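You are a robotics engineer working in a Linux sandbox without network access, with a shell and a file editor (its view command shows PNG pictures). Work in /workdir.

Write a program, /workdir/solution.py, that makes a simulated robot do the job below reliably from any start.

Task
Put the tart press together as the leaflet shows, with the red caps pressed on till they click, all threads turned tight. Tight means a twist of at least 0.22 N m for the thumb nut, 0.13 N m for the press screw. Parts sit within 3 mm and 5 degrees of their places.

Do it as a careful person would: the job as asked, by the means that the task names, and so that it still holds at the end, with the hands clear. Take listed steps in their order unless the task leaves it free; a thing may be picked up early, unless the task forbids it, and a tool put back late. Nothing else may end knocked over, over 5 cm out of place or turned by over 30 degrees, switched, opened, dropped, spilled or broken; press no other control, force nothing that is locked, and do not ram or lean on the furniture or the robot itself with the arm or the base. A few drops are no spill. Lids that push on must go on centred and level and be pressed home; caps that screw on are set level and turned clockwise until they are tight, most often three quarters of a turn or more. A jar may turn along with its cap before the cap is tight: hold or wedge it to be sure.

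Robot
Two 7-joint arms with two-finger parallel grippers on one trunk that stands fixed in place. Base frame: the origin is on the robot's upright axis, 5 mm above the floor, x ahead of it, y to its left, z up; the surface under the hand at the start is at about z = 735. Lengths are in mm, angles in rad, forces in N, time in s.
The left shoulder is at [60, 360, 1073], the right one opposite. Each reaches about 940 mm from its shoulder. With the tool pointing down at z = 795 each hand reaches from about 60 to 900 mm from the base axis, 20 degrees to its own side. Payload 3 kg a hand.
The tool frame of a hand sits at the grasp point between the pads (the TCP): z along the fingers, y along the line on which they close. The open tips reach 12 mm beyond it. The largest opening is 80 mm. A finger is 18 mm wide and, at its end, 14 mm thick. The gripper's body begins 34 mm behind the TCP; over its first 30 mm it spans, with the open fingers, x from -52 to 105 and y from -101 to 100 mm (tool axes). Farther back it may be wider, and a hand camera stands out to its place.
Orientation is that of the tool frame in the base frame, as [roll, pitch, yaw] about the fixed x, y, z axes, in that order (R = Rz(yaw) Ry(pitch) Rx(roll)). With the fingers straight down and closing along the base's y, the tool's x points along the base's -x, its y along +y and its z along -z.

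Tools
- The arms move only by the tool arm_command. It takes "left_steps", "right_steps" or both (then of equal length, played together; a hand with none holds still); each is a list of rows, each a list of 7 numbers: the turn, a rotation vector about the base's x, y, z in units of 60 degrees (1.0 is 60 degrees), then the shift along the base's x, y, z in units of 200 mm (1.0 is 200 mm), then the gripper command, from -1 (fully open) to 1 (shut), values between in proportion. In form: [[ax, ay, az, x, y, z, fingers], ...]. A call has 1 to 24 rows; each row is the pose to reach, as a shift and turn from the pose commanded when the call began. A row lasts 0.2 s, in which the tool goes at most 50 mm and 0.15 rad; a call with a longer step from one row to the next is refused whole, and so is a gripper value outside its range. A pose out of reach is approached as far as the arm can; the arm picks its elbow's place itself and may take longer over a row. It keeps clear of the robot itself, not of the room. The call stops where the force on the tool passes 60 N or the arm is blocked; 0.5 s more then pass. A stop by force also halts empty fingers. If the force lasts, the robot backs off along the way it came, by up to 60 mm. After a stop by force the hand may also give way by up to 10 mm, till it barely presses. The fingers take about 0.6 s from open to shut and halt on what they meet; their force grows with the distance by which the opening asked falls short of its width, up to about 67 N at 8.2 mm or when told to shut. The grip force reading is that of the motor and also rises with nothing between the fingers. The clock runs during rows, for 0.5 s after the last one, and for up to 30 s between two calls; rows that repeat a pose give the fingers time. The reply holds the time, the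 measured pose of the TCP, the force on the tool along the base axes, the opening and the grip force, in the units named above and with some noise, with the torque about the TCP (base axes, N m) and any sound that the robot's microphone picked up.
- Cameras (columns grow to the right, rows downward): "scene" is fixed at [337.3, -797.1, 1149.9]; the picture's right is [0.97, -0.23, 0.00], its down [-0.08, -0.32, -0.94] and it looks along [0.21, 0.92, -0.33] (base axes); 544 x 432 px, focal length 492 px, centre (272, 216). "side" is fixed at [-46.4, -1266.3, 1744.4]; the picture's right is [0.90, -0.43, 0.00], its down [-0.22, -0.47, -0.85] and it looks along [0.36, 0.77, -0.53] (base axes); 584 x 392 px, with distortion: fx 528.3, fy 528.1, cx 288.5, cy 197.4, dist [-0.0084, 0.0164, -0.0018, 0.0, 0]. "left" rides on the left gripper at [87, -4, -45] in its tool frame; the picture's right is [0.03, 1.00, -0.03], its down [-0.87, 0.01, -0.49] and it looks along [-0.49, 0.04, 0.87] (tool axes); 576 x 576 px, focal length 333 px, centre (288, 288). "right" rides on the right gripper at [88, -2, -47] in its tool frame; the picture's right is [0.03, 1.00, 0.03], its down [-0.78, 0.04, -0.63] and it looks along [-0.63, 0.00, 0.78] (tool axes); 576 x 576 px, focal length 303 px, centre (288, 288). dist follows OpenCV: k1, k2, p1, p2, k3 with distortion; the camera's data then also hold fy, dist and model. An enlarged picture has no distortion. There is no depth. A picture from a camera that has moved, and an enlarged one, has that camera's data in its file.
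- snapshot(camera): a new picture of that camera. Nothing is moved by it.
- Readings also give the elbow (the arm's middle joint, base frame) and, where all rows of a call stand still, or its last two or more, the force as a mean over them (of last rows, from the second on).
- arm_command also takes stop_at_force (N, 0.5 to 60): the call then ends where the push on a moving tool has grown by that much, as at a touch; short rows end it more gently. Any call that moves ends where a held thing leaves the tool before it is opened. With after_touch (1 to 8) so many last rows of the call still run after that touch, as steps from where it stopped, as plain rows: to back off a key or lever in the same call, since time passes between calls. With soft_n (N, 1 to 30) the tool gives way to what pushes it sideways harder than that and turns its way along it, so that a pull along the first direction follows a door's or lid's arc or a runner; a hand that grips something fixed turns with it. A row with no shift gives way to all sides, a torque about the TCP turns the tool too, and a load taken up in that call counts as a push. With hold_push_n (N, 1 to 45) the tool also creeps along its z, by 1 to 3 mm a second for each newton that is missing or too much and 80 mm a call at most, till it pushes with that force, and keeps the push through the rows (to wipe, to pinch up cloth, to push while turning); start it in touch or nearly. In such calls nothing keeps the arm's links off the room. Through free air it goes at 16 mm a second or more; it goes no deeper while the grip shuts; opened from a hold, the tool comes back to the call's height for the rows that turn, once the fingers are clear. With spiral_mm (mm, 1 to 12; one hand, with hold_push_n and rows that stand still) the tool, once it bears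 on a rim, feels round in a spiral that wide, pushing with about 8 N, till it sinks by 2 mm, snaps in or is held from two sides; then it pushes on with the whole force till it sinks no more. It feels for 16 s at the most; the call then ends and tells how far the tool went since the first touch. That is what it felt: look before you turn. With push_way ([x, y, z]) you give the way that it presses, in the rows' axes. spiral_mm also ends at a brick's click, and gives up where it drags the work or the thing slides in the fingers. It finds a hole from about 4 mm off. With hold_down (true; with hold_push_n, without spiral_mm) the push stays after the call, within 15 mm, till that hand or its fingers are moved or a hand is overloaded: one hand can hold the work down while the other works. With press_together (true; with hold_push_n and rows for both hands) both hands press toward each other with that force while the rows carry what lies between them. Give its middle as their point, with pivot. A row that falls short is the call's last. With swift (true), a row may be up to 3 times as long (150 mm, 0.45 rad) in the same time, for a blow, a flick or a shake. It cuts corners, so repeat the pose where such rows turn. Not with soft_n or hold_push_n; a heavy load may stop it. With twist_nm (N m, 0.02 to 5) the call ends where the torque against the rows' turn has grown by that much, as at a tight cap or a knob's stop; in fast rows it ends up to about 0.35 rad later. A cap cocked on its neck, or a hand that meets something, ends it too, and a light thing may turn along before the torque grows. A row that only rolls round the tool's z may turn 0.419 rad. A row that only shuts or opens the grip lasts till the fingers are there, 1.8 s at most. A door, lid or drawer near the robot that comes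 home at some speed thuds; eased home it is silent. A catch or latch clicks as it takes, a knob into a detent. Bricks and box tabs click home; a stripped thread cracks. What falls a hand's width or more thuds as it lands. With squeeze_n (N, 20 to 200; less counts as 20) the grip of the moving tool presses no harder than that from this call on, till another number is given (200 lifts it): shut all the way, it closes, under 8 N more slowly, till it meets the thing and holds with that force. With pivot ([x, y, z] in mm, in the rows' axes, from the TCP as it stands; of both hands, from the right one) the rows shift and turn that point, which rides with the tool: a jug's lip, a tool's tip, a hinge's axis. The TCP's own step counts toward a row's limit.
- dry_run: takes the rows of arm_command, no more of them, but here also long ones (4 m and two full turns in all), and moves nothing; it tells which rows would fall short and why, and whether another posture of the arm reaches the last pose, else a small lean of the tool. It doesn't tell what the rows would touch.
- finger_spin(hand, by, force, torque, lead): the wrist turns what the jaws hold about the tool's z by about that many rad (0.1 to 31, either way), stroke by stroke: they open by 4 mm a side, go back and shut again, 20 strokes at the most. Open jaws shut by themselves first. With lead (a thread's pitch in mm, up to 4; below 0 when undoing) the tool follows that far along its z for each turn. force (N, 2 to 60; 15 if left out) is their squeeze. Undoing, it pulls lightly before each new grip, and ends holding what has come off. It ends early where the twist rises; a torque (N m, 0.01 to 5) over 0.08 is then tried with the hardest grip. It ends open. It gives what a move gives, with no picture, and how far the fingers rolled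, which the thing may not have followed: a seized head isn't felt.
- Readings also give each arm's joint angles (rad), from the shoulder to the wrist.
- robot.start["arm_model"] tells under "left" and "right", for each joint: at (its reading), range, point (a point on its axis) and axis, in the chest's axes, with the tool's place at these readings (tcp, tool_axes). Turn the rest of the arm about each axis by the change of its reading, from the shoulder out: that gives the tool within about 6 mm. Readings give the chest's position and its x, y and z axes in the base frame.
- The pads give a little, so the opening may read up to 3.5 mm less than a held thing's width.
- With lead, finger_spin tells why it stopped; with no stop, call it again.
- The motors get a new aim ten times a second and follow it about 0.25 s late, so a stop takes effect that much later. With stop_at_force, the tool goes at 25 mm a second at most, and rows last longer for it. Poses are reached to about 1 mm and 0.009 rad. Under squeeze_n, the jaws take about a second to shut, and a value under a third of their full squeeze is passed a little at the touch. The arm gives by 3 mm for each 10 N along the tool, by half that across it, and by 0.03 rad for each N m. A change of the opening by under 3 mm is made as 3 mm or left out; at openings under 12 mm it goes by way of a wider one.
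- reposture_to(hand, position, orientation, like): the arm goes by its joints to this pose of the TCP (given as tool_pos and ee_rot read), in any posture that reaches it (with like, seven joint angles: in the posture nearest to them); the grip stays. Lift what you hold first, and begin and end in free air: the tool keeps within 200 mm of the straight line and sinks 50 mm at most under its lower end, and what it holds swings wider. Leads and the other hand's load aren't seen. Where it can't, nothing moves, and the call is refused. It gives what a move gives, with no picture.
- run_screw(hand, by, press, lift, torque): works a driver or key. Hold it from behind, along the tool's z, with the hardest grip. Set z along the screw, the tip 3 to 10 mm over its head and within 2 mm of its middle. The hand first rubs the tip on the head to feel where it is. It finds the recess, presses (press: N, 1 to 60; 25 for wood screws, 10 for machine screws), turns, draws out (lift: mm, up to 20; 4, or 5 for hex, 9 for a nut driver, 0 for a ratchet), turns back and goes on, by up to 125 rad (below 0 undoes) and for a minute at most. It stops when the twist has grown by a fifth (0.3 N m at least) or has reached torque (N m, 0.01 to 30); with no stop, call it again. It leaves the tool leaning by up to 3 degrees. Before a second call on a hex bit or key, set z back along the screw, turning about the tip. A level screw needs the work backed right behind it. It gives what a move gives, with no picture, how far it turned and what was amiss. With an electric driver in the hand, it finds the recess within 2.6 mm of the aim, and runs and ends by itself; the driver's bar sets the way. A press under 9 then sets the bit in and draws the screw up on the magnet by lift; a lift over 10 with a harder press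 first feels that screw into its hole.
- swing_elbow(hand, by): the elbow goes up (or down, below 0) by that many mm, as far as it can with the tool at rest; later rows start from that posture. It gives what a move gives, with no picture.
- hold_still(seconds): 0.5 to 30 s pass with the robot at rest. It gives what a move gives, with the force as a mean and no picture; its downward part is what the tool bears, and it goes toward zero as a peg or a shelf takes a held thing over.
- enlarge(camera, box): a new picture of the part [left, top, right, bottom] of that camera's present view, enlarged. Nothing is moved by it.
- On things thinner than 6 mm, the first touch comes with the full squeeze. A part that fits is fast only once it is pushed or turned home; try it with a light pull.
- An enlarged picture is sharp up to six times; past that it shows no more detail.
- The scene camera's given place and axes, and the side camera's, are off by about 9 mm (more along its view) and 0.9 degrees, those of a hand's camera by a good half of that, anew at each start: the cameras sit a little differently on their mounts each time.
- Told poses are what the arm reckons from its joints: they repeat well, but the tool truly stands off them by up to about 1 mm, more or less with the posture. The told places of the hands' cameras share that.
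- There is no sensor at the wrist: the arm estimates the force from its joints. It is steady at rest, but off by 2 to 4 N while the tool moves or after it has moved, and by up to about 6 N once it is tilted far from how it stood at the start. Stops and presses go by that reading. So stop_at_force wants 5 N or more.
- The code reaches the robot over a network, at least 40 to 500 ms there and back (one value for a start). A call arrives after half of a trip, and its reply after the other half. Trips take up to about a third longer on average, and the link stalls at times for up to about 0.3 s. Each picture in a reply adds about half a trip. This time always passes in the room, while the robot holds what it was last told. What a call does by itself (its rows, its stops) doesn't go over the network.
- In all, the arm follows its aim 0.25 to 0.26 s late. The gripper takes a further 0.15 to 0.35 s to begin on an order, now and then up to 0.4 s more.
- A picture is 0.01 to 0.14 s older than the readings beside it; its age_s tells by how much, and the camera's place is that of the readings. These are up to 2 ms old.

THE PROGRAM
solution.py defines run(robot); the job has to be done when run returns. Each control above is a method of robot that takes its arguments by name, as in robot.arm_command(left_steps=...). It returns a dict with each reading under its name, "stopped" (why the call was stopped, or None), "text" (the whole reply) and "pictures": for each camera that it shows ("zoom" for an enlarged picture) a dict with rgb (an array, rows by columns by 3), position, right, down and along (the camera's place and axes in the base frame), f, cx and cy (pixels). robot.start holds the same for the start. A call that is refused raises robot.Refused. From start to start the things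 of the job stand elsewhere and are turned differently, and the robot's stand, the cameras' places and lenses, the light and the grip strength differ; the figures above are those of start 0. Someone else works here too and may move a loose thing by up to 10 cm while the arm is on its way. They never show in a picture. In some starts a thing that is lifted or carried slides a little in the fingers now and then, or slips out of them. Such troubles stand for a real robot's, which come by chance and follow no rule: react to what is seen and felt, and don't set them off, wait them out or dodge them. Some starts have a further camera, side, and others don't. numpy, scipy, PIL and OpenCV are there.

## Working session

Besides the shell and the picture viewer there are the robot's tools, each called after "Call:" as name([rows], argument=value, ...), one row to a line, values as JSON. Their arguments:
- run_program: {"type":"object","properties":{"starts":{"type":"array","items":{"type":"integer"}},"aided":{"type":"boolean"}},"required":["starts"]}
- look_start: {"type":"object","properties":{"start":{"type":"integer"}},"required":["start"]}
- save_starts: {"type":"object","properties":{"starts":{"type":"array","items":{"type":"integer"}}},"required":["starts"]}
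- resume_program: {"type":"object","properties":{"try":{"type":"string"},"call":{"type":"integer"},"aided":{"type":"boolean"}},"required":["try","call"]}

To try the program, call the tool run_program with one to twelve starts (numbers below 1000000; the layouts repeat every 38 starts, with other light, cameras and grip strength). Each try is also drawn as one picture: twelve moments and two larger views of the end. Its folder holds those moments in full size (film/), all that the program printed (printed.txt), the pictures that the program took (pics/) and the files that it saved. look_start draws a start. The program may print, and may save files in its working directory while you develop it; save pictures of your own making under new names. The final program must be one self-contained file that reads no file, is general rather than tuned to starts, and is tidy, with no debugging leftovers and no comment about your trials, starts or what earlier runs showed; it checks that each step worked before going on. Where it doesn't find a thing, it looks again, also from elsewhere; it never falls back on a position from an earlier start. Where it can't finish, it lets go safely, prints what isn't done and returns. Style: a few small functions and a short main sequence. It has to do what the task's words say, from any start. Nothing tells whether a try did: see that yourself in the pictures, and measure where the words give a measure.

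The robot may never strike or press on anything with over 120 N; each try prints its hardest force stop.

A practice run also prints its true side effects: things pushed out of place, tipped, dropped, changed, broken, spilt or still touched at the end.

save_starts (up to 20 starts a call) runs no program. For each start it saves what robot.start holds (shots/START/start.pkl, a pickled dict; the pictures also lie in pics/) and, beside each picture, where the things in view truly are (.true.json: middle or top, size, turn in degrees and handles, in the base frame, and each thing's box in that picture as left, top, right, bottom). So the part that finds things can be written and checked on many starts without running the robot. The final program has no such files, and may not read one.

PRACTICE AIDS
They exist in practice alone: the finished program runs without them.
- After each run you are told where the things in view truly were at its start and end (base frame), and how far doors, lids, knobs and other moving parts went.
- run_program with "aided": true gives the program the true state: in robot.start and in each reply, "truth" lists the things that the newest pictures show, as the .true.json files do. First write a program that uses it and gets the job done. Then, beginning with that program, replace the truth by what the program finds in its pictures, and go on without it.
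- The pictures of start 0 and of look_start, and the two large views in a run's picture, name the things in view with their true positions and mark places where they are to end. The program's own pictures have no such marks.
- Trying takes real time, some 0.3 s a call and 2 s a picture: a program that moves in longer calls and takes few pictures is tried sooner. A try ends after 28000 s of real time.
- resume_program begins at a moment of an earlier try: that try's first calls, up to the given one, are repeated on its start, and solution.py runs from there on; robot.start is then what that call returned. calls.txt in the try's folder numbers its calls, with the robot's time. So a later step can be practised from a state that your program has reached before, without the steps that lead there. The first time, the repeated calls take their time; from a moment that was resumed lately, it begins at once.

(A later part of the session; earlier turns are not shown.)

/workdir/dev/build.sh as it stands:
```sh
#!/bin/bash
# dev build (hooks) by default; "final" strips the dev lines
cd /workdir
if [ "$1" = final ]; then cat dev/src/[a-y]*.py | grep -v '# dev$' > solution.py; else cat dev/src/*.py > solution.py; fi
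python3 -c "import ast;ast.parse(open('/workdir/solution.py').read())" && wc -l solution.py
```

```bash
cd /workdir && cat dev/src/i_scene.py dev/src/j_plan.py
```

```text
# ---------------------------------------------------------------- what is where

class Scene:
    """The table, the press so far, the loose parts and what else stands about."""

    def __init__(self, arms):
        self.arms, self.loose, self.placed, self.clutter = arms, [], [], []
        self.pending = None         # the job whose part may be in its place, but is not yet known to be home
        self.snags = []             # poses of the hand at which a job went wrong
        views, bases = [], []
        for arm in arms:
            arm.swing(arm.rest)
        for arm in arms:
            views += survey(arm)
            bases.append(calibrate(arm, views[-len(SURVEY):]))
            arm.swing(arm.rest)
        *at, yaw, self.scale = np.mean(bases, 0)
        self.shapes = {name: shape.scaled(self.scale) for name, shape in SHAPES.items()}
        self.base = Thing("base", self.shapes["base"], frame(at, (0, 0, yaw)))
        self.table = at[2] - PLATE * self.scale
        self.first_images = [view.image for view in views]
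        edges = EdgeMap(views, self.table, *WORK_AREA)
        self.wall, self.leaflet = find_wall(views, self.table), find_leaflet(edges, self.scale)
        self.read_table(edges)

    def read_table(self, edges):
        """Find the parts that stand upright, the wooden block, the parts that lie, and the rest."""
        taken = self.taken([self.base], 3)
        self.loose = pick_out([part for name in list(KINDS)[:-1] for part in self.standing(edges, name)
                               if part.score > 0.6 and taken(part.cloud).mean() < 0.4], self.missing())
        known = [self.base, *self.loose]
        known += find_block(edges, self.scale, self.taken(known, 12))
        taken = self.taken(known, 5)
        self.loose += pick_out([part for name in set(self.missing()) if not self.shapes[name].boxes for part in
                                find_resting(edges, name, self.shapes[name], edges.cells(0)[::3, ::3], known, taken, 6)
                                if part.score > 1.4 and taken(part.cloud).mean() < 0.4], self.missing())
        self.read_clutter(edges)

    def read_clutter(self, edges):
        known = [self.base, *self.loose]
        self.clutter = find_block(edges, self.scale, self.taken(known, 12))
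        self.clutter += find_dishes(edges, self.taken(known + self.clutter, 12))
        note('loose', len(self.loose), [(t.name[:3], int(t.at[0]), int(t.at[1]), t.score) for t in (self.clutter[:1] + self.loose[::-1])])  # dev

    def missing(self):
        wanted = Counter(name for name in KINDS for _ in self.free_seats(name))
        return list((wanted - Counter(part.name for part in self.loose)).elements())

    def standing(self, edges, name, foot=0):
        return find_standing(edges, name, self.shapes[name], KINDS[name].rim * self.scale, KINDS[name].colour, 8, foot)

    def guesses(self, edges, name):
        """The likeliest places of a part that has gone astray, which may also lie on the base or a bar."""
        known = [part for part in self.press if part.name == name]
        known += [part for part in self.loose if not part.shape.boxes or KINDS[part.name].colour == KINDS[name].colour]
        taken = self.taken(known + self.clutter, 4, -20)
        if self.shapes[name].boxes:
            found = [part for foot in (0, 10, 20) for part in self.standing(edges, name, foot)]
        else:
            found = [*self.standing(edges, name),
                     *find_resting(edges, name, self.shapes[name], self.floor(edges.cells(0)[::3, ::3]), known, taken, 12)]
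        return pick_out([part for part in found if taken(part.cloud).mean() < 0.4], [name] * 3)

    def floor(self, points):
        """The points, brought to the height of the table, or of the base or bar that is there."""
        heights = np.full(points.shape[:-1], self.table)
        for thing in self.press + self.loose:
            for _, corner in thing.shape.boxes:
                over = (abs(apply(inv(thing.pose), points)) < corner)[..., :2].all(-1)
                heights = np.maximum(heights, over * (thing.at[2] + corner[2]))
        return np.concatenate([points[..., :2], heights[..., None]], -1)

    def taken(self, things, margin, border=0):
        """A test for places that lie on these things, or by the leaflet or the wall."""
        def test(points):
            card = apply(inv(self.leaflet.pose), points)
            return ((tree.query(points[..., :2], distance_upper_bound=margin)[0] < margin)
                    | (card[..., 0] > -margin) & (abs(card[..., 1]) < self.leaflet.shape.radius + margin)
                    | (apply(inv(self.wall), points)[..., 1] > -25 - margin - border))

        tree = cKDTree(clouds(things)[:, :2])
        return test

    @property
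    def press(self):
        return [self.base] + [part.put(self.base.pose @ part.pose) for part in self.placed]

    def obstacles(self, but=None):
        return clouds(thing for thing in [self.leaflet, *self.clutter, *self.press, *self.loose] if thing is not but)

    def around(self, part):
        return [thing for thing in self.press + self.loose if thing is not part and cdist(thing.cloud, part.cloud).min() < 80]

    def width(self, name):
        return KINDS[name].width * self.scale

    def seat(self, name, x):
        return self.base.pose @ frame(np.array([x, 0, KINDS[name].level]) * self.scale)

    def seat_for(self, job):
        name = job.part.name
        return min((self.seat(name, x) for x in KINDS[name].seats), key=lambda seat: norm(seat - job.place))

    def free_seats(self, name):
        return [x for x in KINDS[name].seats
                if not any(part.name == name and abs(part.at[0] - x) < 20 for part in self.placed)]

    def sight_base(self, view, others=()):
        """Take the base's place from this view, as the arm reckons it in its present posture."""
        seen = refine(self.base, [view], (1, 1, 1, 0, 0, 0.005), (2, 1.2, 0.7), [*self.press[1:], *others])
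        note('  base', seen.at - self.base.at, turn_of(seen.pose @ inv(self.base.pose))[2] * 1000, seen.score)  # dev
        if seen.score > 0.3:
            self.base = seen


# ---------------------------------------------------------------- planning

LEANS = (0, 0.2, -0.2, 0.35, -0.35, 0.5, -0.5, 0.65, -0.65)
ROUND = [yawed(angle) for angle in np.radians(range(0, 360, 5))]
STEEP = 0.45        # cosine of the hand's greatest tilt
SLACK = 9           # by so much the jaws are wider than a part as they come and go
RUN_UP = 5          # so far from a bar the fingers come down to push it
FIRST_TURN = 0.8    # by so much a part is turned into its thread before it is let go


@dataclass
class Job:
    """An arm takes hold of a part with its hand at one pose, and lets go with it at another."""
    action: str
    cost: float
    arm: Arm
    part: Thing
    width: float
    take: np.ndarray
    leave: np.ndarray
    place: np.ndarray       # the part's pose at the end


def cheapest(jobs):
    return min((job for job in jobs if job.cost < np.inf), key=lambda job: job.cost, default=None)


def hand_gap(pose, opening, points):
    """How far a hand stays from the points; below zero where it runs into them."""
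    boxes, near = hand_boxes(opening), apply(inv(pose), points)
    near = near[(abs(near - (25, 0, -120)) < (125, 135, 165)).all(1)][:, None]
    gaps = np.maximum(boxes[:, 0] - near, near - boxes[:, 1])
    return (norm(np.maximum(gaps, 0), axis=2) + np.minimum(gaps.max(2), 0)).min(initial=30)


def tips_height(pose, opening):
    return (pose @ rise(12))[2, 3] - abs(pose[2, :2]) @ (9, opening / 2 + 15)


def room(scene, pose, balls, opening, points):
    """How far a hand and its arm stay from the points, and, but for the fingers, from table and wall."""
    corners, high = apply(pose, HAND_CORNERS), points[points[:, 2] > balls[:, 2].min() - 90]
    return min(hand_gap(pose, opening, points), cdist(balls, high).min(initial=92) - 62,
               corners[:, 2].min() - scene.table, -apply(inv(scene.wall), corners)[:, 1].max(),
               balls[:, 2].min() - scene.table - 70, -apply(inv(scene.wall), balls)[:, 1].max() - 70)


def costs(scene, arm, poses, width, points):
    """How awkward it is to come down to each of the hand poses; infinite where it cannot be done."""
    poses, found = np.array(poses), np.full(len(poses), np.inf)
    points = points[cKDTree(poses[:, :2, 3]).query(points[:, :2])[0] < 400]
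    joints, strains = arm.links.solve(poses)
    other, = (other for other in scene.arms if other is not arm)
    strains = np.max([strains, arm.links.solve(rise(120) @ poses)[1], 1 + STEEP + poses[:, 2, 2],
                      (400 - norm((poses - other.rest)[:, :2, 3], axis=1)) / 150], 0)
    for n, (pose, balls, strain) in enumerate(zip(poses, arm.links.balls(joints), strains)):
        if strain < 1 and (gap := room(scene, pose, balls, width + SLACK, points)) > 1.5:
            found[n] = strain ** 2 + 12 / min(gap, 15) + 0.05 * pose[0, 0] + 3 * (1 + pose[2, 2])
    return found + sum(3 * (norm((poses - snag) / (1, 1, 1, 30), axis=(1, 2)) < 1) for snag in scene.snags)


def swept(costs, angle):
    """The costs of turning clockwise by that angle, given those of poses that go ROUND."""
    rounds = costs.reshape(-1, len(ROUND))
    return np.max([np.roll(rounds, n, 1) for n in range(int(angle / 2 / np.pi * len(ROUND)) + 1)], 0).ravel()


def grip_on(scene, name, lean, offset=0):
    """The hand's pose in the frame of a part that it grips; a lean above zero raises the camera."""
    height = max(KINDS[name].tips * scene.scale + 5, 5 * np.cos(lean) + 9 * abs(np.sin(lean)) + 1)
    return frame((offset, 0, height), (0, lean, 0)) @ rise(7) @ DOWN


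def tips_on(place, lean):
    """The hand's pose with its fingertips resting on the place."""
    return place @ pitched(lean) @ frame((-8 * np.sign(lean), 0, 12)) @ DOWN


def turns(part, count):
    """The turns about its axis that leave a part the same, and its y axis level."""
    up = part.pose[2, :3]
    if part.shape.boxes or abs(up[2]) > 0.97:
        return [yawed(angle) for angle in np.linspace(0, 2 * np.pi, 2 if part.shape.boxes else count, False)]
    return [yawed(np.arctan2(up[1], up[0]) + half) for half in (0, np.pi)]


def takes_on(scene, part, count, leans=None, offsets=(0,)):
    """Hand poses for gripping the part, from so many sides; at its usual lean unless others are given."""
    return [part.pose @ turn @ grip_on(scene, part.name, lean, offset) for turn, lean, offset in
            product(turns(part, count), leans or [KINDS[part.name].lean], offsets)]


def any_grips(scene, part):
    """All poses of the hand on the part in the first of its turns, in lists by the part's width there."""
    shifts = product(range(-30, 31, 15) if part.shape.boxes else (0, -3, 3), (0, 3.5, 7) if part.name == "plunger" else (0,))
    yield scene.width(part.name), [yawed(half) @ rise(z) @ grip_on(scene, part.name, lean, x) for half, (x, z), lean in
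                                   product((0, np.pi), shifts, spread(-np.pi, np.pi, 0.079))]
    if abs(part.pose[2, 2]) < 0.5:      # it lies, so its end faces can be gripped
        radius, top = part.shape.turned[0][1][-1]
        out, bottom = np.multiply((14, 57), scene.scale) if part.name == "screw" else (max(radius - 10, 0), 0)
        rim = frame((out, 0, (bottom + top) / 2), (0, np.pi / 2, 0))
        yield top - bottom, [rim @ yawed(side) @ pitched(lean) @ rise(7) @ DOWN
                             for side, lean in product((-np.pi / 2, np.pi / 2), LEANS)]


def usable_grips(part, width, grips, poses):
    """Those grips, raised as needed, at which only the pads touch the part, and nothing the floor in any of its poses."""
    poses = [rise(-part.put(pose).cloud[:, 2].min()) @ pose for pose in poses]
    for grip in grips:
        for pose in poses:
            grip = inv(pose) @ rise(max(1.7 - tips_height(pose @ grip, width + SLACK), 0)) @ pose @ grip
        if all(hand[2, 2] < -STEEP and apply(hand, HAND_CORNERS)[:, 2].min() > 2 for hand in poses @ grip):
            x, y, z = apply(inv(grip), part.shape.cloud).T
            pinched = y * (abs(x) < 8) * (abs(z - 3) < 8.5)
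            if np.ptp(pinched) > width - 4 and hand_gap(grip, width + 3, part.shape.cloud) > 0:
                yield grip


def drop(scene, name):
    """How far a part slides down its post by itself, since the post's top would meet the palm."""
    kind = KINDS[name]
    return max((POST_TOP - kind.level - kind.tips) * scene.scale - 42, 0) * (kind.seats == POSTS)


def mounting_jobs(scene, part):
    """The ways to bring the part straight to a free seat."""
    name, width, points = part.name, scene.width(part.name), scene.obstacles(part)
    seats = [rise(drop(scene, name)) @ scene.seat(name, x) for x in scene.free_seats(name)]
    takes = takes_on(scene, part, len(ROUND))
    leaves = [pose for seat in seats for pose in takes_on(scene, part.put(seat), len(ROUND))]
    high = points[points[:, 2] > seats[0][2, 3] + KINDS[name].tips * scene.scale + 1]
    for arm in scene.arms:
        first = costs(scene, arm, takes, width, points)
        second = costs(scene, arm, leaves, width, high)
        if KINDS[name].lead:
            second = swept(second, FIRST_TURN)
        yield Job("mount", first.min() + second.min() + norm(arm.pose[:3, 3] - part.at) / 1000,
                  arm, part, width, takes[first.argmin()], leaves[second.argmin()],
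                  seats[second.argmin() * len(seats) // len(leaves)])


def gaps_at(scene, part, places):
    """How far the part would stay from all else at each of the places, as seen from above."""
    tree = cKDTree(scene.obstacles(part)[:, :2])
    return np.array([tree.query(apply(place, part.shape.cloud[::3])[:, :2])[0].min() for place in places])


def handiness(scene, part, places, **how):
    """What it would cost each arm to take the part from each of the places."""
    takes = [take for place in places for take in takes_on(scene, part.put(place), 4, **how)]
    return np.array([costs(scene, arm, takes, scene.width(part.name), scene.obstacles(part)).reshape(len(places), -1).min(1)
                     for arm in scene.arms])


def shifting_jobs(scene, action, part, width, grips, paths, later):
    """The jobs that lead the part along one of these paths of poses; later is what it costs to go on from there."""
    points, sides = scene.obstacles(part), turns(part, 36)
    takes = np.array([[part.pose @ side @ grip for side in sides[:len(sides) // 2]] for grip in grips])
    levers = norm((takes @ rise(7))[..., :2, 3] - part.middle[:2], axis=2)
    for arm in scene.arms:
        first = costs(scene, arm, takes.reshape(-1, 4, 4), width, points).reshape(levers.shape) + np.sqrt(levers) / 4
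        merit = first.min(1) + 5 * (paths[0, -1] @ grips)[:, 2, 2]
        for n in merit.argsort()[:min(8, np.isfinite(merit).sum())]:
            hands = paths @ grips[n]
            if action == "push":        # the hand does not swing with the bar
                hands[..., :3, :3] = takes[n, 0, :3, :3]
            second = costs(scene, arm, hands.reshape(-1, 4, 4), width, points).reshape(len(paths), -1).max(1) + later
            yield Job(action, first[n].min() + second.min(), arm, part, width,
                      takes[n, first[n].argmin()], hands[second.argmin(), -1], paths[second.argmin(), -1])


def roomy_places(scene, part, tilt):
    """Poses on the table for the part at that tilt, and what it costs to go on from each."""
    cloud = apply(pitched(-tilt), part.shape.cloud)
    rest = frame((-cloud[:, 0].mean(), 0, scene.table - cloud[:, 2].min()), (0, -tilt, 0))
    places = np.array([frame((x, y, 0), (0, 0, turn)) @ rest for x, y, turn in
                       product(range(380, 741, 40), range(-400, 401, 40), np.arange(8) * np.pi / 4)])
    gaps = gaps_at(scene, part, places)
    remote = norm(places[:, :2, 3] - (480, 0), axis=1) / 200 + 100 / gaps.clip(1, 80)
    chosen = [n for n in remote.argsort() if gaps[n] > 20 and norm(places[n, :3, 3] - part.at) > 60][:200]
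    leans = [tilt - 0.42] if tilt > 0.5 and part.name != "screw" else None      # as needed to stand it up
    return places[chosen], remote[chosen] + handiness(scene, part, places[chosen], leans=leans).clip(0, 8).sum(0)


def moving_jobs(scene, part):
    """The ways to carry the part to a roomy place, and turn it toward its usual pose as far as the hand can go."""
    now, usual = np.arccos(part.pose[2, 2].clip(-1, 1)), 1.27 * (part.name == "screw")
    tipping = [tilt for tilt in (0.15, 0.3, 0.42, 1.2, 1.57, 1.7, 1.8, 1.9) if usual < tilt < now - 0.5]
    for tilt in [usual, *tipping, *[now] * bool(tipping)]:
        jobs = []
        for width, grips in any_grips(scene, part):
            if grips := list(usable_grips(part, width, grips, [part.pose @ turns(part, 1)[0], pitched(-tilt)])):
                places, later = roomy_places(scene, part, tilt)
                jobs += shifting_jobs(scene, "move", part, width, grips, places[:, None], later)
        if cheapest(jobs):
            break
    return jobs


def sliding_jobs(scene, action, bar, width, takes, slides):
    """The jobs that bring a bar to a handier place by one of these slides, each a shift and a turn."""
    paths = np.array([[frame(shift * share) @ bar.pose @ yawed(turn * share) for share in np.linspace(0, 1, 9)]
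                      for shift, turn in [(np.zeros(3), 0), *slides]])
    gaps = gaps_at(scene, bar, paths.reshape(-1, 4, 4)).reshape(len(paths), -1)
    free = gaps.min(1) >= min(gaps[0, 0] - 1, 6)
    ends = paths[free, -1]
    later = np.minimum(handiness(scene, bar, ends), 8 + handiness(scene, bar, ends, offsets=(-110, 110))).min(0).clip(0, 20)
    later += 30 / gaps[free, -1].clip(5, 25) + norm(ends[:, :3, 3] - bar.at, axis=1) / 100
    if chosen := [n for n in later.argsort()[:12] if later[n] < later[0] - 1]:
        yield from shifting_jobs(scene, action, bar, width, inv(bar.pose) @ takes, paths[free][chosen, ::2], later[chosen])


def dragging_jobs(scene, bar):
    """The ways to drag a bar over the table by any stretch of it."""
    skew = np.arctan(np.tan(turn_of(scene.base.pose @ inv(bar.pose))[2])).clip(-0.4, 0.4)
    takes = takes_on(scene, bar, 2, LEANS, spread(-117, 117, 10) * scene.scale)
    return sliding_jobs(scene, "drag", bar, scene.width(bar.name), takes, product(level_shifts(90, 15), (0, skew)))


def pushing_jobs(scene, bar):
    """The ways to push a bar: at an end, at the middle of a side, or near the end of a side, which swings it round."""
    for (axis, width, end), sign in product([(0, 0, 0), (1, 60, 0), (1, 0, -1), (1, 0, 1)], (-1, 1)):
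        way, takes = sign * bar.pose[:3, axis], []
        for side, skew, lean in product((-np.pi / 2, np.pi / 2), spread(-0.45, 0.45, 0.15) if end else (0,), LEANS):
            finger = 11 * np.cos(skew) + 19 * abs(np.sin(skew)) if axis else 19
            start = frame(-way * (SLAB[1][axis] * scene.scale + finger + RUN_UP) + end * 112 * bar.pose[:3, 0])
            takes.append(start @ bar.pose @ yawed(side + skew) @ grip_on(scene, bar.name, lean))
        slides = [(way * far, sign * end * far / 55) for far in (range(5, 31, 5) if end else range(15, 200, 15))]
        yield from sliding_jobs(scene, "push", bar, width, takes, slides)


def next_job(scene, name):
    """Mount a part of that name if one is at hand; else bring it to hand; else clear what hems it in."""
    fallen = [part for part in scene.loose if overlap(part, scene.base) > 0.5]
    parts = fallen or [part for part in scene.loose if part.name == name]
    if not parts:
        raise Trouble(f"no {name} is to be seen")
    if job := cheapest(job for part in parts if part.name == name for job in mounting_jobs(scene, part)):
        return job
    gaps = {part: min(cdist(part.cloud, wanted.cloud).min() for wanted in parts) for part in scene.loose}
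    for part in sorted((part for part in gaps if gaps[part] < 100), key=gaps.get):
        kinds = (moving_jobs, dragging_jobs, pushing_jobs) if part.shape.boxes else (moving_jobs,)
        if job := cheapest(job for jobs in kinds for job in jobs(scene, part)):
            return job
    raise Trouble(f"the {name} is out of the hands' reach")


def travel(scene, arm, goal, **options):
    """Go up, across and down to the goal, as low as leaves room. The other arm goes to rest first."""
    for other in scene.arms:
        if other is not arm and goal is not arm.rest and norm(other.pose - other.rest) > 10:
            travel(scene, other, other.rest)
    points, start = scene.obstacles(), arm.aim
    tree = cKDTree(points)
    for height in scene.table + np.arange(80, 360, 30):
        up, over = (rise(max(height - pose[2, 3], 0)) @ pose for pose in (start, goal))
        joints = np.linspace(*arm.links.solve([up, over])[0], 30)
        path = arm.links.forward(joints)[0]
        if all(room(scene, pose, balls, 80, points) > 20
               and (not arm.load or tree.query(apply(pose, arm.load.cloud[::3]))[0].min() > 20)
               for pose, balls in zip(path, arm.links.balls(joints))):
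            break
    note('  travel', height - scene.table)  # dev
    if arm.links.solve([over])[1][0] > 2:
        raise Trouble(f"the {arm.side} arm has no clear way")
    arm.go(up)
    try:
        arm.swing(over)
    except Refusal:         # too wide a sweep for one move
        note('  in legs')  # dev
        for pose in [*path[7:-3:7], over]:
            arm.swing(pose)
    arm.go(goal, **options)
```

```bash
cd /workdir && cat dev/src/k_work.py dev/src/z_dev.py
```

```text
# ---------------------------------------------------------------- looking at a part

def sight_loose(scene, view, part):
    """The part on the table as the view shows it, near the place where it is thought to be."""
    others, lies = scene.around(part), bool(part.shape.boxes) or abs(part.pose[2, 2]) < 0.97
    swings = np.array((0, -3, 3, -6, 6) if lies else (0,)) / norm(part.cloud - part.middle, axis=1).max()
    guesses = [best_shift(part.put(frame(part.middle, (0, 0, swing)) @ frame(-part.middle) @ part.pose @ yawed(roll)),
                          [view], level_shifts(8, 1), 1, others) for swing, roll in product(swings, part.shape.rolls)]
    seen = best(refine(guess, [view], (3, 3, 0.5, 0, 0, 0.05 * lies), (1.5, 1, 0.6), others)
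                for guess in sorted(guesses, key=lambda guess: -guess.score)[:4])
    note('  loose', part.name, seen.at - part.at, seen.score); show(view, seen)  # dev
    if seen.score < 0.3:
        raise Trouble(f"the {part.name} is not where it was")
    return seen


def sight_held(view, held):
    """The part in the hand's frame, as the view shows it: where it was, or where it has slid to."""
    def refined(thing):
        return refine(thing, [view], (1, 0.3, 1, 0.003, 0.03, 0.003), (2, 1.2, 0.7), axes=view.hand)

    slides = grid(spread(-9, 9, 1), [0], spread(-4, 12, 1)).reshape(-1, 3) @ view.hand[:3, :3].T
    kept = refined(held.put(view.hand @ held.pose))
    slid = best(refined(best_shift(held.put(view.hand @ pitched(lean) @ held.pose), [view], slides)) for lean in (-0.15, 0, 0.15))
    seen = slid if slid.score > kept.score + 0.1 else kept
    note('  held', held.name, (inv(view.hand) @ seen.pose)[:3, 3] - held.at, turn_of(inv(view.hand) @ seen.pose @ inv(held.pose)) * 1000, kept.score, slid.score, 'SLID' * (seen is slid)); show(view, seen)  # dev
    if seen.score < 0.22:
        raise Trouble(f"the {held.name} is not between the fingers")
    return seen.put(inv(view.hand) @ seen.pose)


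def sight_seated(scene, job):
    """The part that was set in last, as it is now, in the frame of its seat."""
    view, (*others, part) = job.arm.look().mask_hand(), scene.press
    scene.sight_base(view)
    kind, seat = KINDS[part.name], scene.seat_for(job)
    part.pose[:3, 3] = seat[:3, 3]
    heights = spread(-3, (kind.entry - kind.level) * scene.scale, 1)[:, None] * (0, 0, 1)
    seen = best(refine(best_shift(part.put(part.pose @ yawed(roll)), [view], heights, 1, others),
                       [view], (0.5, 0.5, 3, 0.02, 0.02, 0.01), (2, 1.2, 0.7), others) for roll in part.shape.rolls)
    note('  seated', part.name, (inv(seat) @ seen.pose)[:3, 3], seen.pose[:2, 2] * 1000, seen.score); show(view, seen)  # dev
    scene.placed[-1] = seen.put(inv(scene.base.pose) @ seen.pose)
    if seen.score < 0.3 or bare_die(seen, [view], others):
        scene.placed, scene.pending = scene.placed[:-1], None
        raise Trouble(f"the {part.name} is not in its place")
    return seen.put(inv(seat) @ seen.pose)


def views_round(scene, place):
    """Close views of a place, from as many of four sides as one arm can get to."""
    poses = np.array([downward(place + (0, 0, height), yaw) @ frame((x, y, 0)) for yaw, height, y, x in
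                      product(np.arange(4) * np.pi / 2, (110, 170, 230), (0, -60, 60), (0, -50, 50, 100))])
    possible = {arm: costs(scene, arm, poses, 80, scene.obstacles()).reshape(4, -1) < 1.7 for arm in scene.arms}
    arm = max(possible, key=lambda arm: (possible[arm].any(1).sum(), possible[arm].sum()))
    for side, good in zip(np.split(poses, 4), possible[arm]):
        if good.any():
            travel(scene, arm, side[good][0], opening=80, hold=2)
            yield arm.look().mask_hand()


def inspect(scene, guess):
    """Look closely for a loose part where it is thought to be, and list it if it is there."""
    views = list(views_round(scene, guess.middle))
    seen = closer_fit(guess, views, scene.floor(guess.middle), scene.around(guess))
    note('inspected', guess.name, guess.score, seen.middle - (0, 0, scene.table), np.degrees(np.arccos(seen.pose[2, 2].clip(-1, 1))), seen.score)  # dev
    if (views and seen.score - 0.3 * colour_miss(seen, views, KINDS[seen.name].colour) > 0.35
            and not bare_die(seen, views, scene.press)):
        scene.loose.append(seen)
    return seen in scene.loose


def look_again(scene, shift):
    """Survey the table anew: strike off the parts that are gone, and seek those that are missing."""
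    for arm in scene.arms:
        travel(scene, arm, arm.rest)
    views = [view.mask_hand() for arm in scene.arms for view in survey(arm, shift)]
    for view, image in zip(views, [] if shift else scene.first_images):
        view.compare(image)
    edges = EdgeMap(views, scene.table, *WORK_AREA)
    scene.loose = [part for part in scene.loose
                   if refine(part, nearest_views(views, part.cloud), (2, 2, 0, 0, 0, 0), (3, 1.5, 1)).score > 0.3]
    for name in scene.missing():
        any(inspect(scene, guess) for guess in scene.guesses(edges, name))
    scene.read_clutter(edges)


def seek(scene, name):
    """Look the table over again; also from elsewhere, till all parts of that name are found."""
    for shift in (0, 25, -25):
        look_again(scene, shift)
        if name not in scene.missing():
            return
    raise Trouble(f"a {name} is nowhere to be seen")


# ---------------------------------------------------------------- handling loose parts

def approach(scene, job):
    """Look at the part from above and lower the open hand to it. Returns the part as seen."""
    arm, part = job.arm, job.part
    travel(scene, arm, rise(70) @ job.take, opening=job.width + SLACK, hold=2)
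    seen = sight_loose(scene, arm.look().mask_hand(), part)
    turn = np.angle(np.vdot(*(complex(*thing.pose[:2, 2 * (not part.shape.boxes)]) for thing in (part, seen))) + 1e-3)
    pose = frame(seen.at, (0, 0, turn)) @ frame(-part.at) @ job.take
    arm.go(rise(25) @ pose)
    if arm.land(pose, 8, 5) and (arm.pose - pose)[2, 3] > 1.5:
        raise Trouble(f"something is in the way of the {part.name}")
    return seen


def take_hold(scene, job):
    """Grip the part. Returns it in the hand's frame."""
    arm, seen = job.arm, approach(scene, job)
    held = sight_held(arm.look().mask_hand(), seen.put(inv(arm.pose) @ seen.pose))
    arm.grip(KINDS[held.name].squeeze)
    note('  gripped', arm.opening - job.width, arm.force)  # dev
    if abs(arm.opening + 1 - job.width) > 4:
        raise Trouble(f"the fingers missed the {held.name}")
    return held


def pick(scene, job):
    job.arm.load = take_hold(scene, job)
    job.arm.go(rise(40) @ job.arm.aim, step=20)
    scene.loose.remove(job.part)


def let_go(job):
    job.arm.open(job.width + SLACK)
    job.arm.go(rise(60) @ job.arm.aim, step=20, hold=2)


def hand_for(place, held, near):
    """The hand's pose, near the given one, that brings the held part to the place."""
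    turn = turn_of(inv(place) @ near @ held.pose)[2]
    return place @ yawed(np.pi * round(turn / np.pi) if held.shape.boxes else turn) @ inv(held.pose)


def leave_loose(scene, job, place):
    let_go(job)
    if not inspect(scene, job.part.put(place)):
        raise Trouble(f"the {job.part.name} is not where it was to be left")


def set_down(scene, job, place, hand):
    """Put the held part down at the place, with the hand at about that pose."""
    arm = job.arm
    travel(scene, arm, rise(50) @ hand, hold=2)
    with suppress(Trouble):
        arm.load = sight_held(arm.look().mask_hand(), arm.load)
    hand = hand_for(place, arm.load, hand)
    arm.go(rise(20) @ hand)
    if arm.land(rise(-4) @ hand) and (arm.pose - hand)[2, 3] > 12:
        raise Trouble(f"there is no room for the {job.part.name}")
    note('  set down', (arm.pose - hand)[:3, 3])  # dev
    leave_loose(scene, job, place)


def relocate(scene, job):
    pick(scene, job)
    set_down(scene, job, job.place, job.leave)


def slide(scene, job):
    """Drag or push a bar over the table."""
    arm = job.arm
    if job.action == "drag":
        take_hold(scene, job)
    else:
        approach(scene, job)
        arm.move(frame(RUN_UP * unit((job.leave - job.take)[:3, 3])) @ arm.aim, step=3)
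    arm.move(job.leave @ inv(job.take) @ arm.aim, step=5, stop_at_force=20)
    note('  slid', (arm.pose - job.leave)[:3, 3], arm.force)  # dev
    scene.loose.remove(job.part)
    leave_loose(scene, job, job.place)


# ---------------------------------------------------------------- building the press

NUDGES = np.vstack([np.zeros((2, 3)), circle(0, 1, 0, 6)[0], circle(0, 2, 0, 10)[0]])
PRESSES = (35, 45, 52)  # N
TORQUE_MARGIN = 0.3     # N m; the arm only estimates its torque


def hover(scene, job):
    """Bring the held part over its seat. Returns the pose of the hand with the part at home."""
    arm, kind = job.arm, KINDS[job.part.name]
    over = rise((kind.entry - kind.level) * scene.scale + 3)
    travel(scene, arm, rise(22) @ over @ hand_for(scene.seat_for(job), arm.load, job.leave), hold=3)
    view = arm.look().mask_hand()
    arm.load = sight_held(view, arm.load)
    if not job.part.shape.boxes:
        scene.sight_base(view, [arm.load.put(view.hand @ arm.load.pose)])
    home = hand_for(scene.seat_for(job), arm.load, job.leave)
    arm.go(over @ home, step=15, hold=3)
    return home


def start_thread(arm, axis):
    """Turn the held part into its thread under a light push. Returns whether it then withstands a light pull."""
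    start = rise(-2) @ arm.aim
    arm.move(*(axis @ yawed(-turn) @ inv(axis) @ start for turn in spread(0, FIRST_TURN, 0.1)))
    turned = arm.pose
    arm.feel(rise(9) @ arm.aim, 7, 1.5)
    holds = (arm.pose - turned)[2, 3] < 4
    note('  thread', (turned - start)[2, 3] - 2, (arm.pose - turned)[2, 3], arm.force)  # dev
    return holds


def insert(scene, job, home, nudges):
    """Lower the held part into its place by touch; where it meets a rim, try beside. Returns whether it went in."""
    arm, kind, fall = job.arm, KINDS[job.part.name], drop(scene, job.part.name)
    inside = max(fall, kind.proud * scene.scale) + 3.5
    for nudge in nudges:
        goal, height = frame(nudge * kind.play) @ home, (arm.aim - home)[2, 3]
        arm.move(rise(height) @ goal)
        while arm.feel(rise(fall or -4) @ goal) and inside < (arm.pose - home)[2, 3] < height - 6:
            height = (arm.pose - home)[2, 3]
        note('  down', job.part.name, nudge[:2], (arm.pose - home)[:3, 3] - (0, 0, fall), arm.force)  # dev
        if (arm.pose - home)[2, 3] < inside and (not kind.lead or start_thread(arm, goal @ arm.load.pose)):
            return True
        arm.move(rise(3) @ arm.aim)
    return False


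def mount(scene, job):
    arm = job.arm
    if job.part.shape.boxes:        # a bar in the hand hides the base
        travel(scene, arm, rise(100) @ job.leave, hold=3)
        scene.sight_base(arm.look().mask_hand())
    pick(scene, job)
    arm.clicked, held = False, arm.load
    try:
        if not any(insert(scene, job, hover(scene, job), nudges) for nudges in (NUDGES[:2], NUDGES)):
            raise Trouble(f"the {held.name} does not go in")
    except Slip:                    # over its seat, it may have slid in all the same
        if norm((arm.pose - job.leave)[:2, 3]) > 30:
            raise
    scene.placed.append(held.put(inv(scene.base.pose) @ hand_for(scene.seat_for(job), held, arm.pose) @ held.pose))
    scene.pending = job
    let_go(job)


def press_home(scene, job):
    """Press on the part with the fingertips: astride its post and leaning clear of it, if it is on one."""
    arm, top, points = job.arm, rise(job.part.shape.height), scene.obstacles()
    lean, opening = (0.72, 16) if KINDS[job.part.name].seats == POSTS else (0, 0)
    ways = np.array([tips_on(top @ turn, lean) for turn in ROUND])
    high = points[points[:, 2] > (scene.seat_for(job) @ top)[2, 3] + 10]
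    way = ways[costs(scene, arm, scene.seat_for(job) @ ways, opening, high).argmin()]
    travel(scene, arm, rise(65) @ scene.seat_for(job) @ way, opening=2 * opening, hold=4)
    scene.sight_base(arm.look().mask_hand())
    home = scene.seat_for(job) @ way
    arm.go(rise(14) @ home, step=15)
    arm.move(opening=opening, hold=3)
    arm.feel(home)
    for force in PRESSES:
        arm.feel(rise(-28) @ arm.aim, force, 1.3)
        note('  pressed', job.part.name, force, (arm.pose - home)[:3, 3], arm.force)  # dev
        if arm.clicked or job.part.name != "cap" and (arm.pose - home)[2, 3] < 1:
            break
        arm.move(rise(2) @ arm.aim)
    arm.go(rise(65) @ home, step=15, opening=60, hold=3)


def tighten(scene, job, height):
    """Turn the part down from that height over its seat, till it withstands the torque."""
    arm, kind, points = job.arm, KINDS[job.part.name], scene.obstacles()
    ways = scene.seat_for(job) @ np.array(ROUND) @ grip_on(scene, job.part.name, 0)
    far = points[norm(points[:, :2] - ways[0, :2, 3], axis=1) > 40]
    home = ways[swept(costs(scene, arm, ways, job.width, far), np.pi).argmin()]
    lead, torque = kind.lead * scene.scale, kind.tight + TORQUE_MARGIN
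    travel(scene, arm, rise(height + 30) @ home, opening=job.width + 2 * SLACK)
    stopped = False
    for _ in range(24):
        arm.go(rise(height) @ home, step=15)
        rolled, stopped = arm.spin(3 if stopped or lead > 4 else 12, lead, torque)
        note('  spin', height, rolled, stopped, (arm.pose - home)[:3, 3], arm.torque)  # dev
        height = max(height - lead * rolled / 2 / np.pi, 0)
        arm.open(job.width + 2 * SLACK)
        arm.go(rise(height) @ home @ yawed(np.pi / 2))
        if stopped or height < 2:
            tight = arm.twist(torque, job.width)
            note('  twist', tight, turn_of(inv(home) @ arm.pose)[2] - np.pi / 2, arm.torque, arm.force, str(DEV['last']['stopped'])[:50])  # dev
            arm.open(job.width + 2 * SLACK)
            if tight:
                return arm.go(rise(60) @ arm.aim, hold=2)
    raise Trouble(f"the {job.part.name} does not get tight")


def is_home(part):
    return norm(part.at) < 2.5 and part.pose[2, 2] > np.cos(np.radians(4))


def settle(scene, job):
    """Press or turn home the part that was set in last, and see that it is there."""
    kind, part = KINDS[job.part.name], sight_seated(scene, job)
    if kind.proud and part.at[2] < kind.proud + 6:
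        if kind.lead:
            tighten(scene, job, part.at[2])
        else:
            press_home(scene, job)
        part = sight_seated(scene, job)
        if not (job.arm.clicked if part.name == "cap" else is_home(part)):
            raise Trouble(f"the {part.name} is not home")
    elif not is_home(part):         # to be taken out and set in anew
        scene.pending, part = None, scene.press[-1]
        scene.placed.pop()
        inspect(scene, part)
    scene.pending = None


ACTIONS = {"mount": mount, "move": relocate, "drag": slide, "push": slide}


def withdraw(scene, job):
    """After a trouble: put back what is still in the hand; or else let go, and see where the part is."""
    arm, listed = job.arm, job.part in scene.loose
    scene.loose = [part for part in scene.loose if part is not job.part]
    if arm.load:
        with suppress(Trouble):
            return set_down(scene, job, job.part.pose, job.take)
    arm.open(max(arm.opening, job.width + SLACK))
    if listed:
        inspect(scene, job.part)


def attempt(action, scene, job):
    try:
        action(scene, job)
    except Trouble as trouble:
        note('  TROUBLE', trouble)  # dev
        if not isinstance(trouble, Slip):
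            scene.snags += [job.take, job.leave]
        withdraw(scene, job)
        raise


def add_parts(scene, name):
    """Add the parts of that name to the press, one job at a time."""
    troubles = 0
    for _ in range(24):
        keep(scene, name)  # dev
        try:
            if scene.pending:
                travel(scene, scene.pending.arm, rise(100) @ scene.pending.leave, hold=2)
            else:
                job = next_job(scene, name)
                note(job.action, job.part.name, job.arm.side, job.cost, job.part.at, job.take[:3, 0], job.leave[:3, 3], job.leave[:3, 0])  # dev
                attempt(ACTIONS[job.action], scene, job)
            if scene.pending:
                attempt(settle, scene, scene.pending)
            if not scene.free_seats(name):
                return
        except Trouble as trouble:
            troubles += 1
            if troubles > 7:
                raise
            print(f"Looking again: {trouble}.")
            seek(scene, name)
    raise Trouble(f"the {name} could not be brought into its place")


def run(robot):
    todo, scene = list(KINDS), None
    try:
        scene = Scene([Arm(robot, "left"), Arm(robot, "right")])
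        todo = [name for name in todo if scene.free_seats(name) or scene.pending and scene.pending.part.name == name]  # dev
        while todo:
            add_parts(scene, todo[0])
            todo.pop(0)
        print("The tart press is put together.")
    except Trouble as trouble:
        print(f"Stopped: {trouble}. Not done: {', '.join(todo)}.")
    for arm in scene.arms if scene else ():
        with suppress(Trouble):
            travel(scene, arm, arm.rest)


# ---- dev hooks
import pickle, os, time, traceback, io
np.set_printoptions(precision=2, suppress=True, linewidth=220)
DEV = dict(calls=0, time=0, shown=0, t0=time.time(), log=[])
def _fmt(x):
    if isinstance(x, (float, np.floating)): return f'{x:.2f}'
    if isinstance(x, (list, tuple)): return '(' + ' '.join(map(_fmt, x)) + ')'
    if isinstance(x, np.ndarray) and x.ndim == 1: return '[' + ' '.join(map(_fmt, x)) + ']'
    return str(x)
def note(*a):
    with open('notes.txt', 'a') as f: f.write(f"{DEV['calls']} " + ' '.join(map(_fmt, a)) + '\n')
def heard(reply):
    return {k: v for k, v in reply.items() if k not in DEV['keys'] and 'mean force' not in k and 'stops so far' not in k and 'as much as was asked' not in str(v)}
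def show(view, *things):
    im = np.clip(np.exp(view.image) - 20, 0, 255).astype('u1')
    for t in things:
        for u in view.outline(t.shape, t.pose)[1]: cv2.circle(im, tuple((u * 16).round().astype(int)), 10, (255, 0, 255), -1, cv2.LINE_AA, 4)
    DEV['shown'] += 1
    cv2.imwrite(f"o{DEV['calls']:03d}_{DEV['shown']:03d}.jpg", im[..., ::-1])
class _P(pickle.Pickler):
    def persistent_id(self, o):
        if isinstance(o, _Spy): return 'robot'
        if isinstance(o, np.ndarray) and o.shape == (576, 576, 3): return 'image'
        if isinstance(o, type) and globals().get(o.__name__) is o and o.__module__ == Arm.__module__: return o.__name__
class _U(pickle.Unpickler):
    def persistent_load(self, n): return DEV.get(n) if n in ('robot', 'image') else globals()[n]
def keep(state, name=''):
    note('== keep', name, 'sim', DEV['time'], 'real', time.time() - DEV['t0'])
    with open(f"s{DEV['calls']:03d}.pkl", 'wb') as f: _P(f).dump(state)
def restore(path): return _U(open(path, 'rb')).load()
class _Spy:
    def __init__(s, robot): s.r = robot; s.start = robot.start; s.Refused = robot.Refused
    def __getattr__(s, n):
        def call(**k):
            DEV['calls'] += 1
            r = getattr(s.r, n)(**k)
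            DEV['time'] = r.get('time_s', DEV['time']); DEV['truth'] = r.get('truth', DEV.get('truth'))
            if 'time_s' in r:
                DEV['last'] = r
                if heard(r): note('   *', n, heard(r))
            return r
        return call
_look = Arm.look
def _logged_look(self):
    pic = self.robot.snapshot(camera=self.side)['pictures'][self.side]
    DEV['log'].append(dict(pic, rgb=cv2.imencode('.png', pic['rgb'])[1], tag=DEV['calls'], p=self.pose[:3, 3], R=self.pose[:3, :3], w=self.opening, side=self.side, mount=self.mount, truth=DEV.get('truth')))
    return View(pic, self)
Arm.look = _logged_look
_run, _Scene = run, Scene
def run(robot):
    DEV['robot'] = spy = _Spy(robot)
    DEV['keys'] = set(robot.start) | {'stopped', 'text', 'pictures', 'truth'} | {f"{s} joints allow a turn about the tool's z of" for s in ('left', 'right')}
    DEV['keys'] = {k for k in DEV['keys'] if 'sound' not in k and 'heard' not in k}
    if robot.start.get('time_s', 1) > 0:
        path = open('/workdir/dev/resume.txt').read().strip(); old = restore(path); DEV['calls'] = int(path.split('/s')[-1][:-4])
        def init(self, arms):
            self.__dict__.update(old.__dict__); arms[:] = old.arms
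            DEV['log'] = L = pickle.load(open(os.path.dirname(path) + '/log.pkl', 'rb'))[:17]
            self.first_images = [View(dict(l, rgb=cv2.imdecode(l['rgb'], 1)), arms[0]).image for l in L[:7] + L[10:17]]
        Scene.__init__ = init
    try:
        if os.path.exists('/workdir/dev/exp.py'): exec(open('/workdir/dev/exp.py').read(), globals())
        _run(spy)
    except Exception:
        note('\n'.join(l for l in traceback.format_exc().splitlines()[4:] if '^^' not in l and '~~' not in l)); print(traceback.format_exc()[-100:])
    note('== end sim', DEV['time'], 'real', time.time() - DEV['t0'])
    pickle.dump(DEV['log'], open('log.pkl', 'wb'))
```

```bash
cd /workdir && export OMP_NUM_THREADS=1 && dev/build.sh && cat dev/t9.py && cat dev/sum.sh && (timeout 550 python3 dev/t9.py 7 8 9 2>&1 | tail -30)
```

```text
1705 solution.py
# close fits of dropped parts
exec(open('/workdir/dev/off.py').read())
import re
def note(*a): LAST[:]=a[1:]
LAST=[]
for st in map(int,sys.argv[1:]):
    sc=restore(f'dev/drop{st}.pkl'); C=second(st)[2]; T=list(pickle.load(open(f'runs/034_start{st}/seen.pkl','rb')).values())
    I=[(int(l.split()[0]),np.array([float(x) for x in re.findall(r'-?\d+\.\d+',l)])) for l in open(f'runs/034_start{st}/notes.txt') if 'inspect' in l]+[(9999,0)]
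    for (a,at),(b,_) in zip(I,I[1:]):
        t=min(T,key=lambda t:norm(at-t['centre'])); V=[v for v in C if a<v.tag<=b]
        G=[g for g in sc.loose if g not in sc.old and g.name==NAMES[t['name']] and norm((g.middle-at)[:2])<15]
        if not G or not V: continue
        g=G[0]; t0=time.time(); s=closer_fit(g,V,sc.floor(g.middle),sc.around(g)); c=(s.cloud.min(0)+s.cloud.max(0))/2
        print(st,g.name,len(V),'true',t['tilt'],f'got {np.degrees(np.arccos(s.pose[2,2].clip(-1,1))):.0f} {s.score:.2f}',(c-at).round(1),np.array(LAST[0]).round(2).tolist(),f'{time.time()-t0:.0f}s',flush=True)
        ims=[]
        for v in V:
            u=v.project(at[None])[0]; ims.append(cv2.getRectSubPix(overlay(v,[s],sc.around(g)),(130,130),tuple(map(float,u))))
        cv2.imwrite(f'/tmp/c_{st}_{a}.png',np.hstack((ims*4)[:4])[...,::-1])
#!/bin/bash
# compact summary of the last run batch (or the given number)
cd /workdir; n=${1:-$(ls runs | tail -1 | cut -d_ -f1)}
for d in runs/${n}_start*; do echo "--- $d $(tail -1 $d/notes.txt)"; grep -E "TROUBLE|SLID|Error|File |  move |posture|heard.*(thud|crack)|passed its limit|^[0-9]+ (move|drag|push)" $d/notes.txt | cut -c1-${2:-110} | head -${3:-14}; grep "  down" $d/notes.txt | grep -v "\[0.00 0.00\]" | cut -c1-100 | head -4; done
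Traceback (most recent call last):
  File "/workdir/dev/t9.py", line 14, in <module>
    print(st,g.name,len(V),'true',t['tilt'],f'got {np.degrees(np.arccos(s.pose[2,2].clip(-1,1))):.0f} {s.score:.2f}',(c-at).round(1),np.array(LAST[0]).round(2).tolist(),f'{time.time()-t0:.0f}s',flush=True)
                                                                                                                                              ~~~~^^^
IndexError: list index out of range
```

```bash
cd /workdir && export OMP_NUM_THREADS=1 && sed -i 's/,np.array(LAST\[0\]).round(2).tolist()//' dev/t9.py && (timeout 550 python3 dev/t9.py 7 8 9 2>&1 | tail -30)
```

```text
7 bush 3 true 0 got 0 0.75 [-0.   0.  -0.2] 9s
7 die 4 true 0 got 0 0.75 [-0.4 -0.1 -0.1] 12s
7 tin 4 true 0 got 0 0.69 [-0.1 -0.2 -0.7] 11s
7 plunger 4 true 68 got 68 0.37 [-5.   4.2 -4.4] 17s
7 cap 4 true 88 got 90 0.67 [0.6 0.6 0. ] 7s
8 die 4 true 90 got 90 0.53 [-0.7  0.  -0.5] 12s
8 tin 3 true 180 got 180 0.71 [-0.6 -0.1 -0.6] 8s
8 plunger 4 true 0 got 0 0.62 [-0.2  0.1  0.1] 16s
8 bush 3 true 180 got 180 0.73 [-0.7  0.5 -0.7] 7s
8 tin 4 true 0 got 0 0.66 [-1.  -0.5  0.2] 10s
8 plunger 4 true 0 got 0 0.62 [-0.2  0.1  0.3] 15s
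8 pad 4 true 180 got 180 0.80 [-0.7  0.2  0.2] 9s
8 cap 4 true 86 got 10 0.46 [ 1.1 -1.   0.9] 7s
8 nut 4 true 0 got 0 0.81 [-0.4  0.3 -0.4] 10s
9 tin 4 true 0 got 0 0.71 [-0.3  0.3 -0.6] 10s
9 plunger 4 true 68 got 68 0.44 [ 3.5 -4.6 -4.2] 15s
9 die 4 true 90 got 90 0.63 [ 0.4  0.2 -0.7] 11s
9 plunger 4 true 0 got 0 0.66 [ 0.2  0.1 -0.2] 15s
9 sleeve 4 true 0 got 0 0.93 [0.6 0.5 1.1] 10s
9 bush 4 true 67 got 68 0.62 [1.3 0.6 2.5] 11s
9 pad 4 true 52 got 58 0.65 [-0.6 -1.3  2.5] 9s
9 nut 4 true 90 got 90 0.63 [-1.1 -1.5 -0.4] 10s
```

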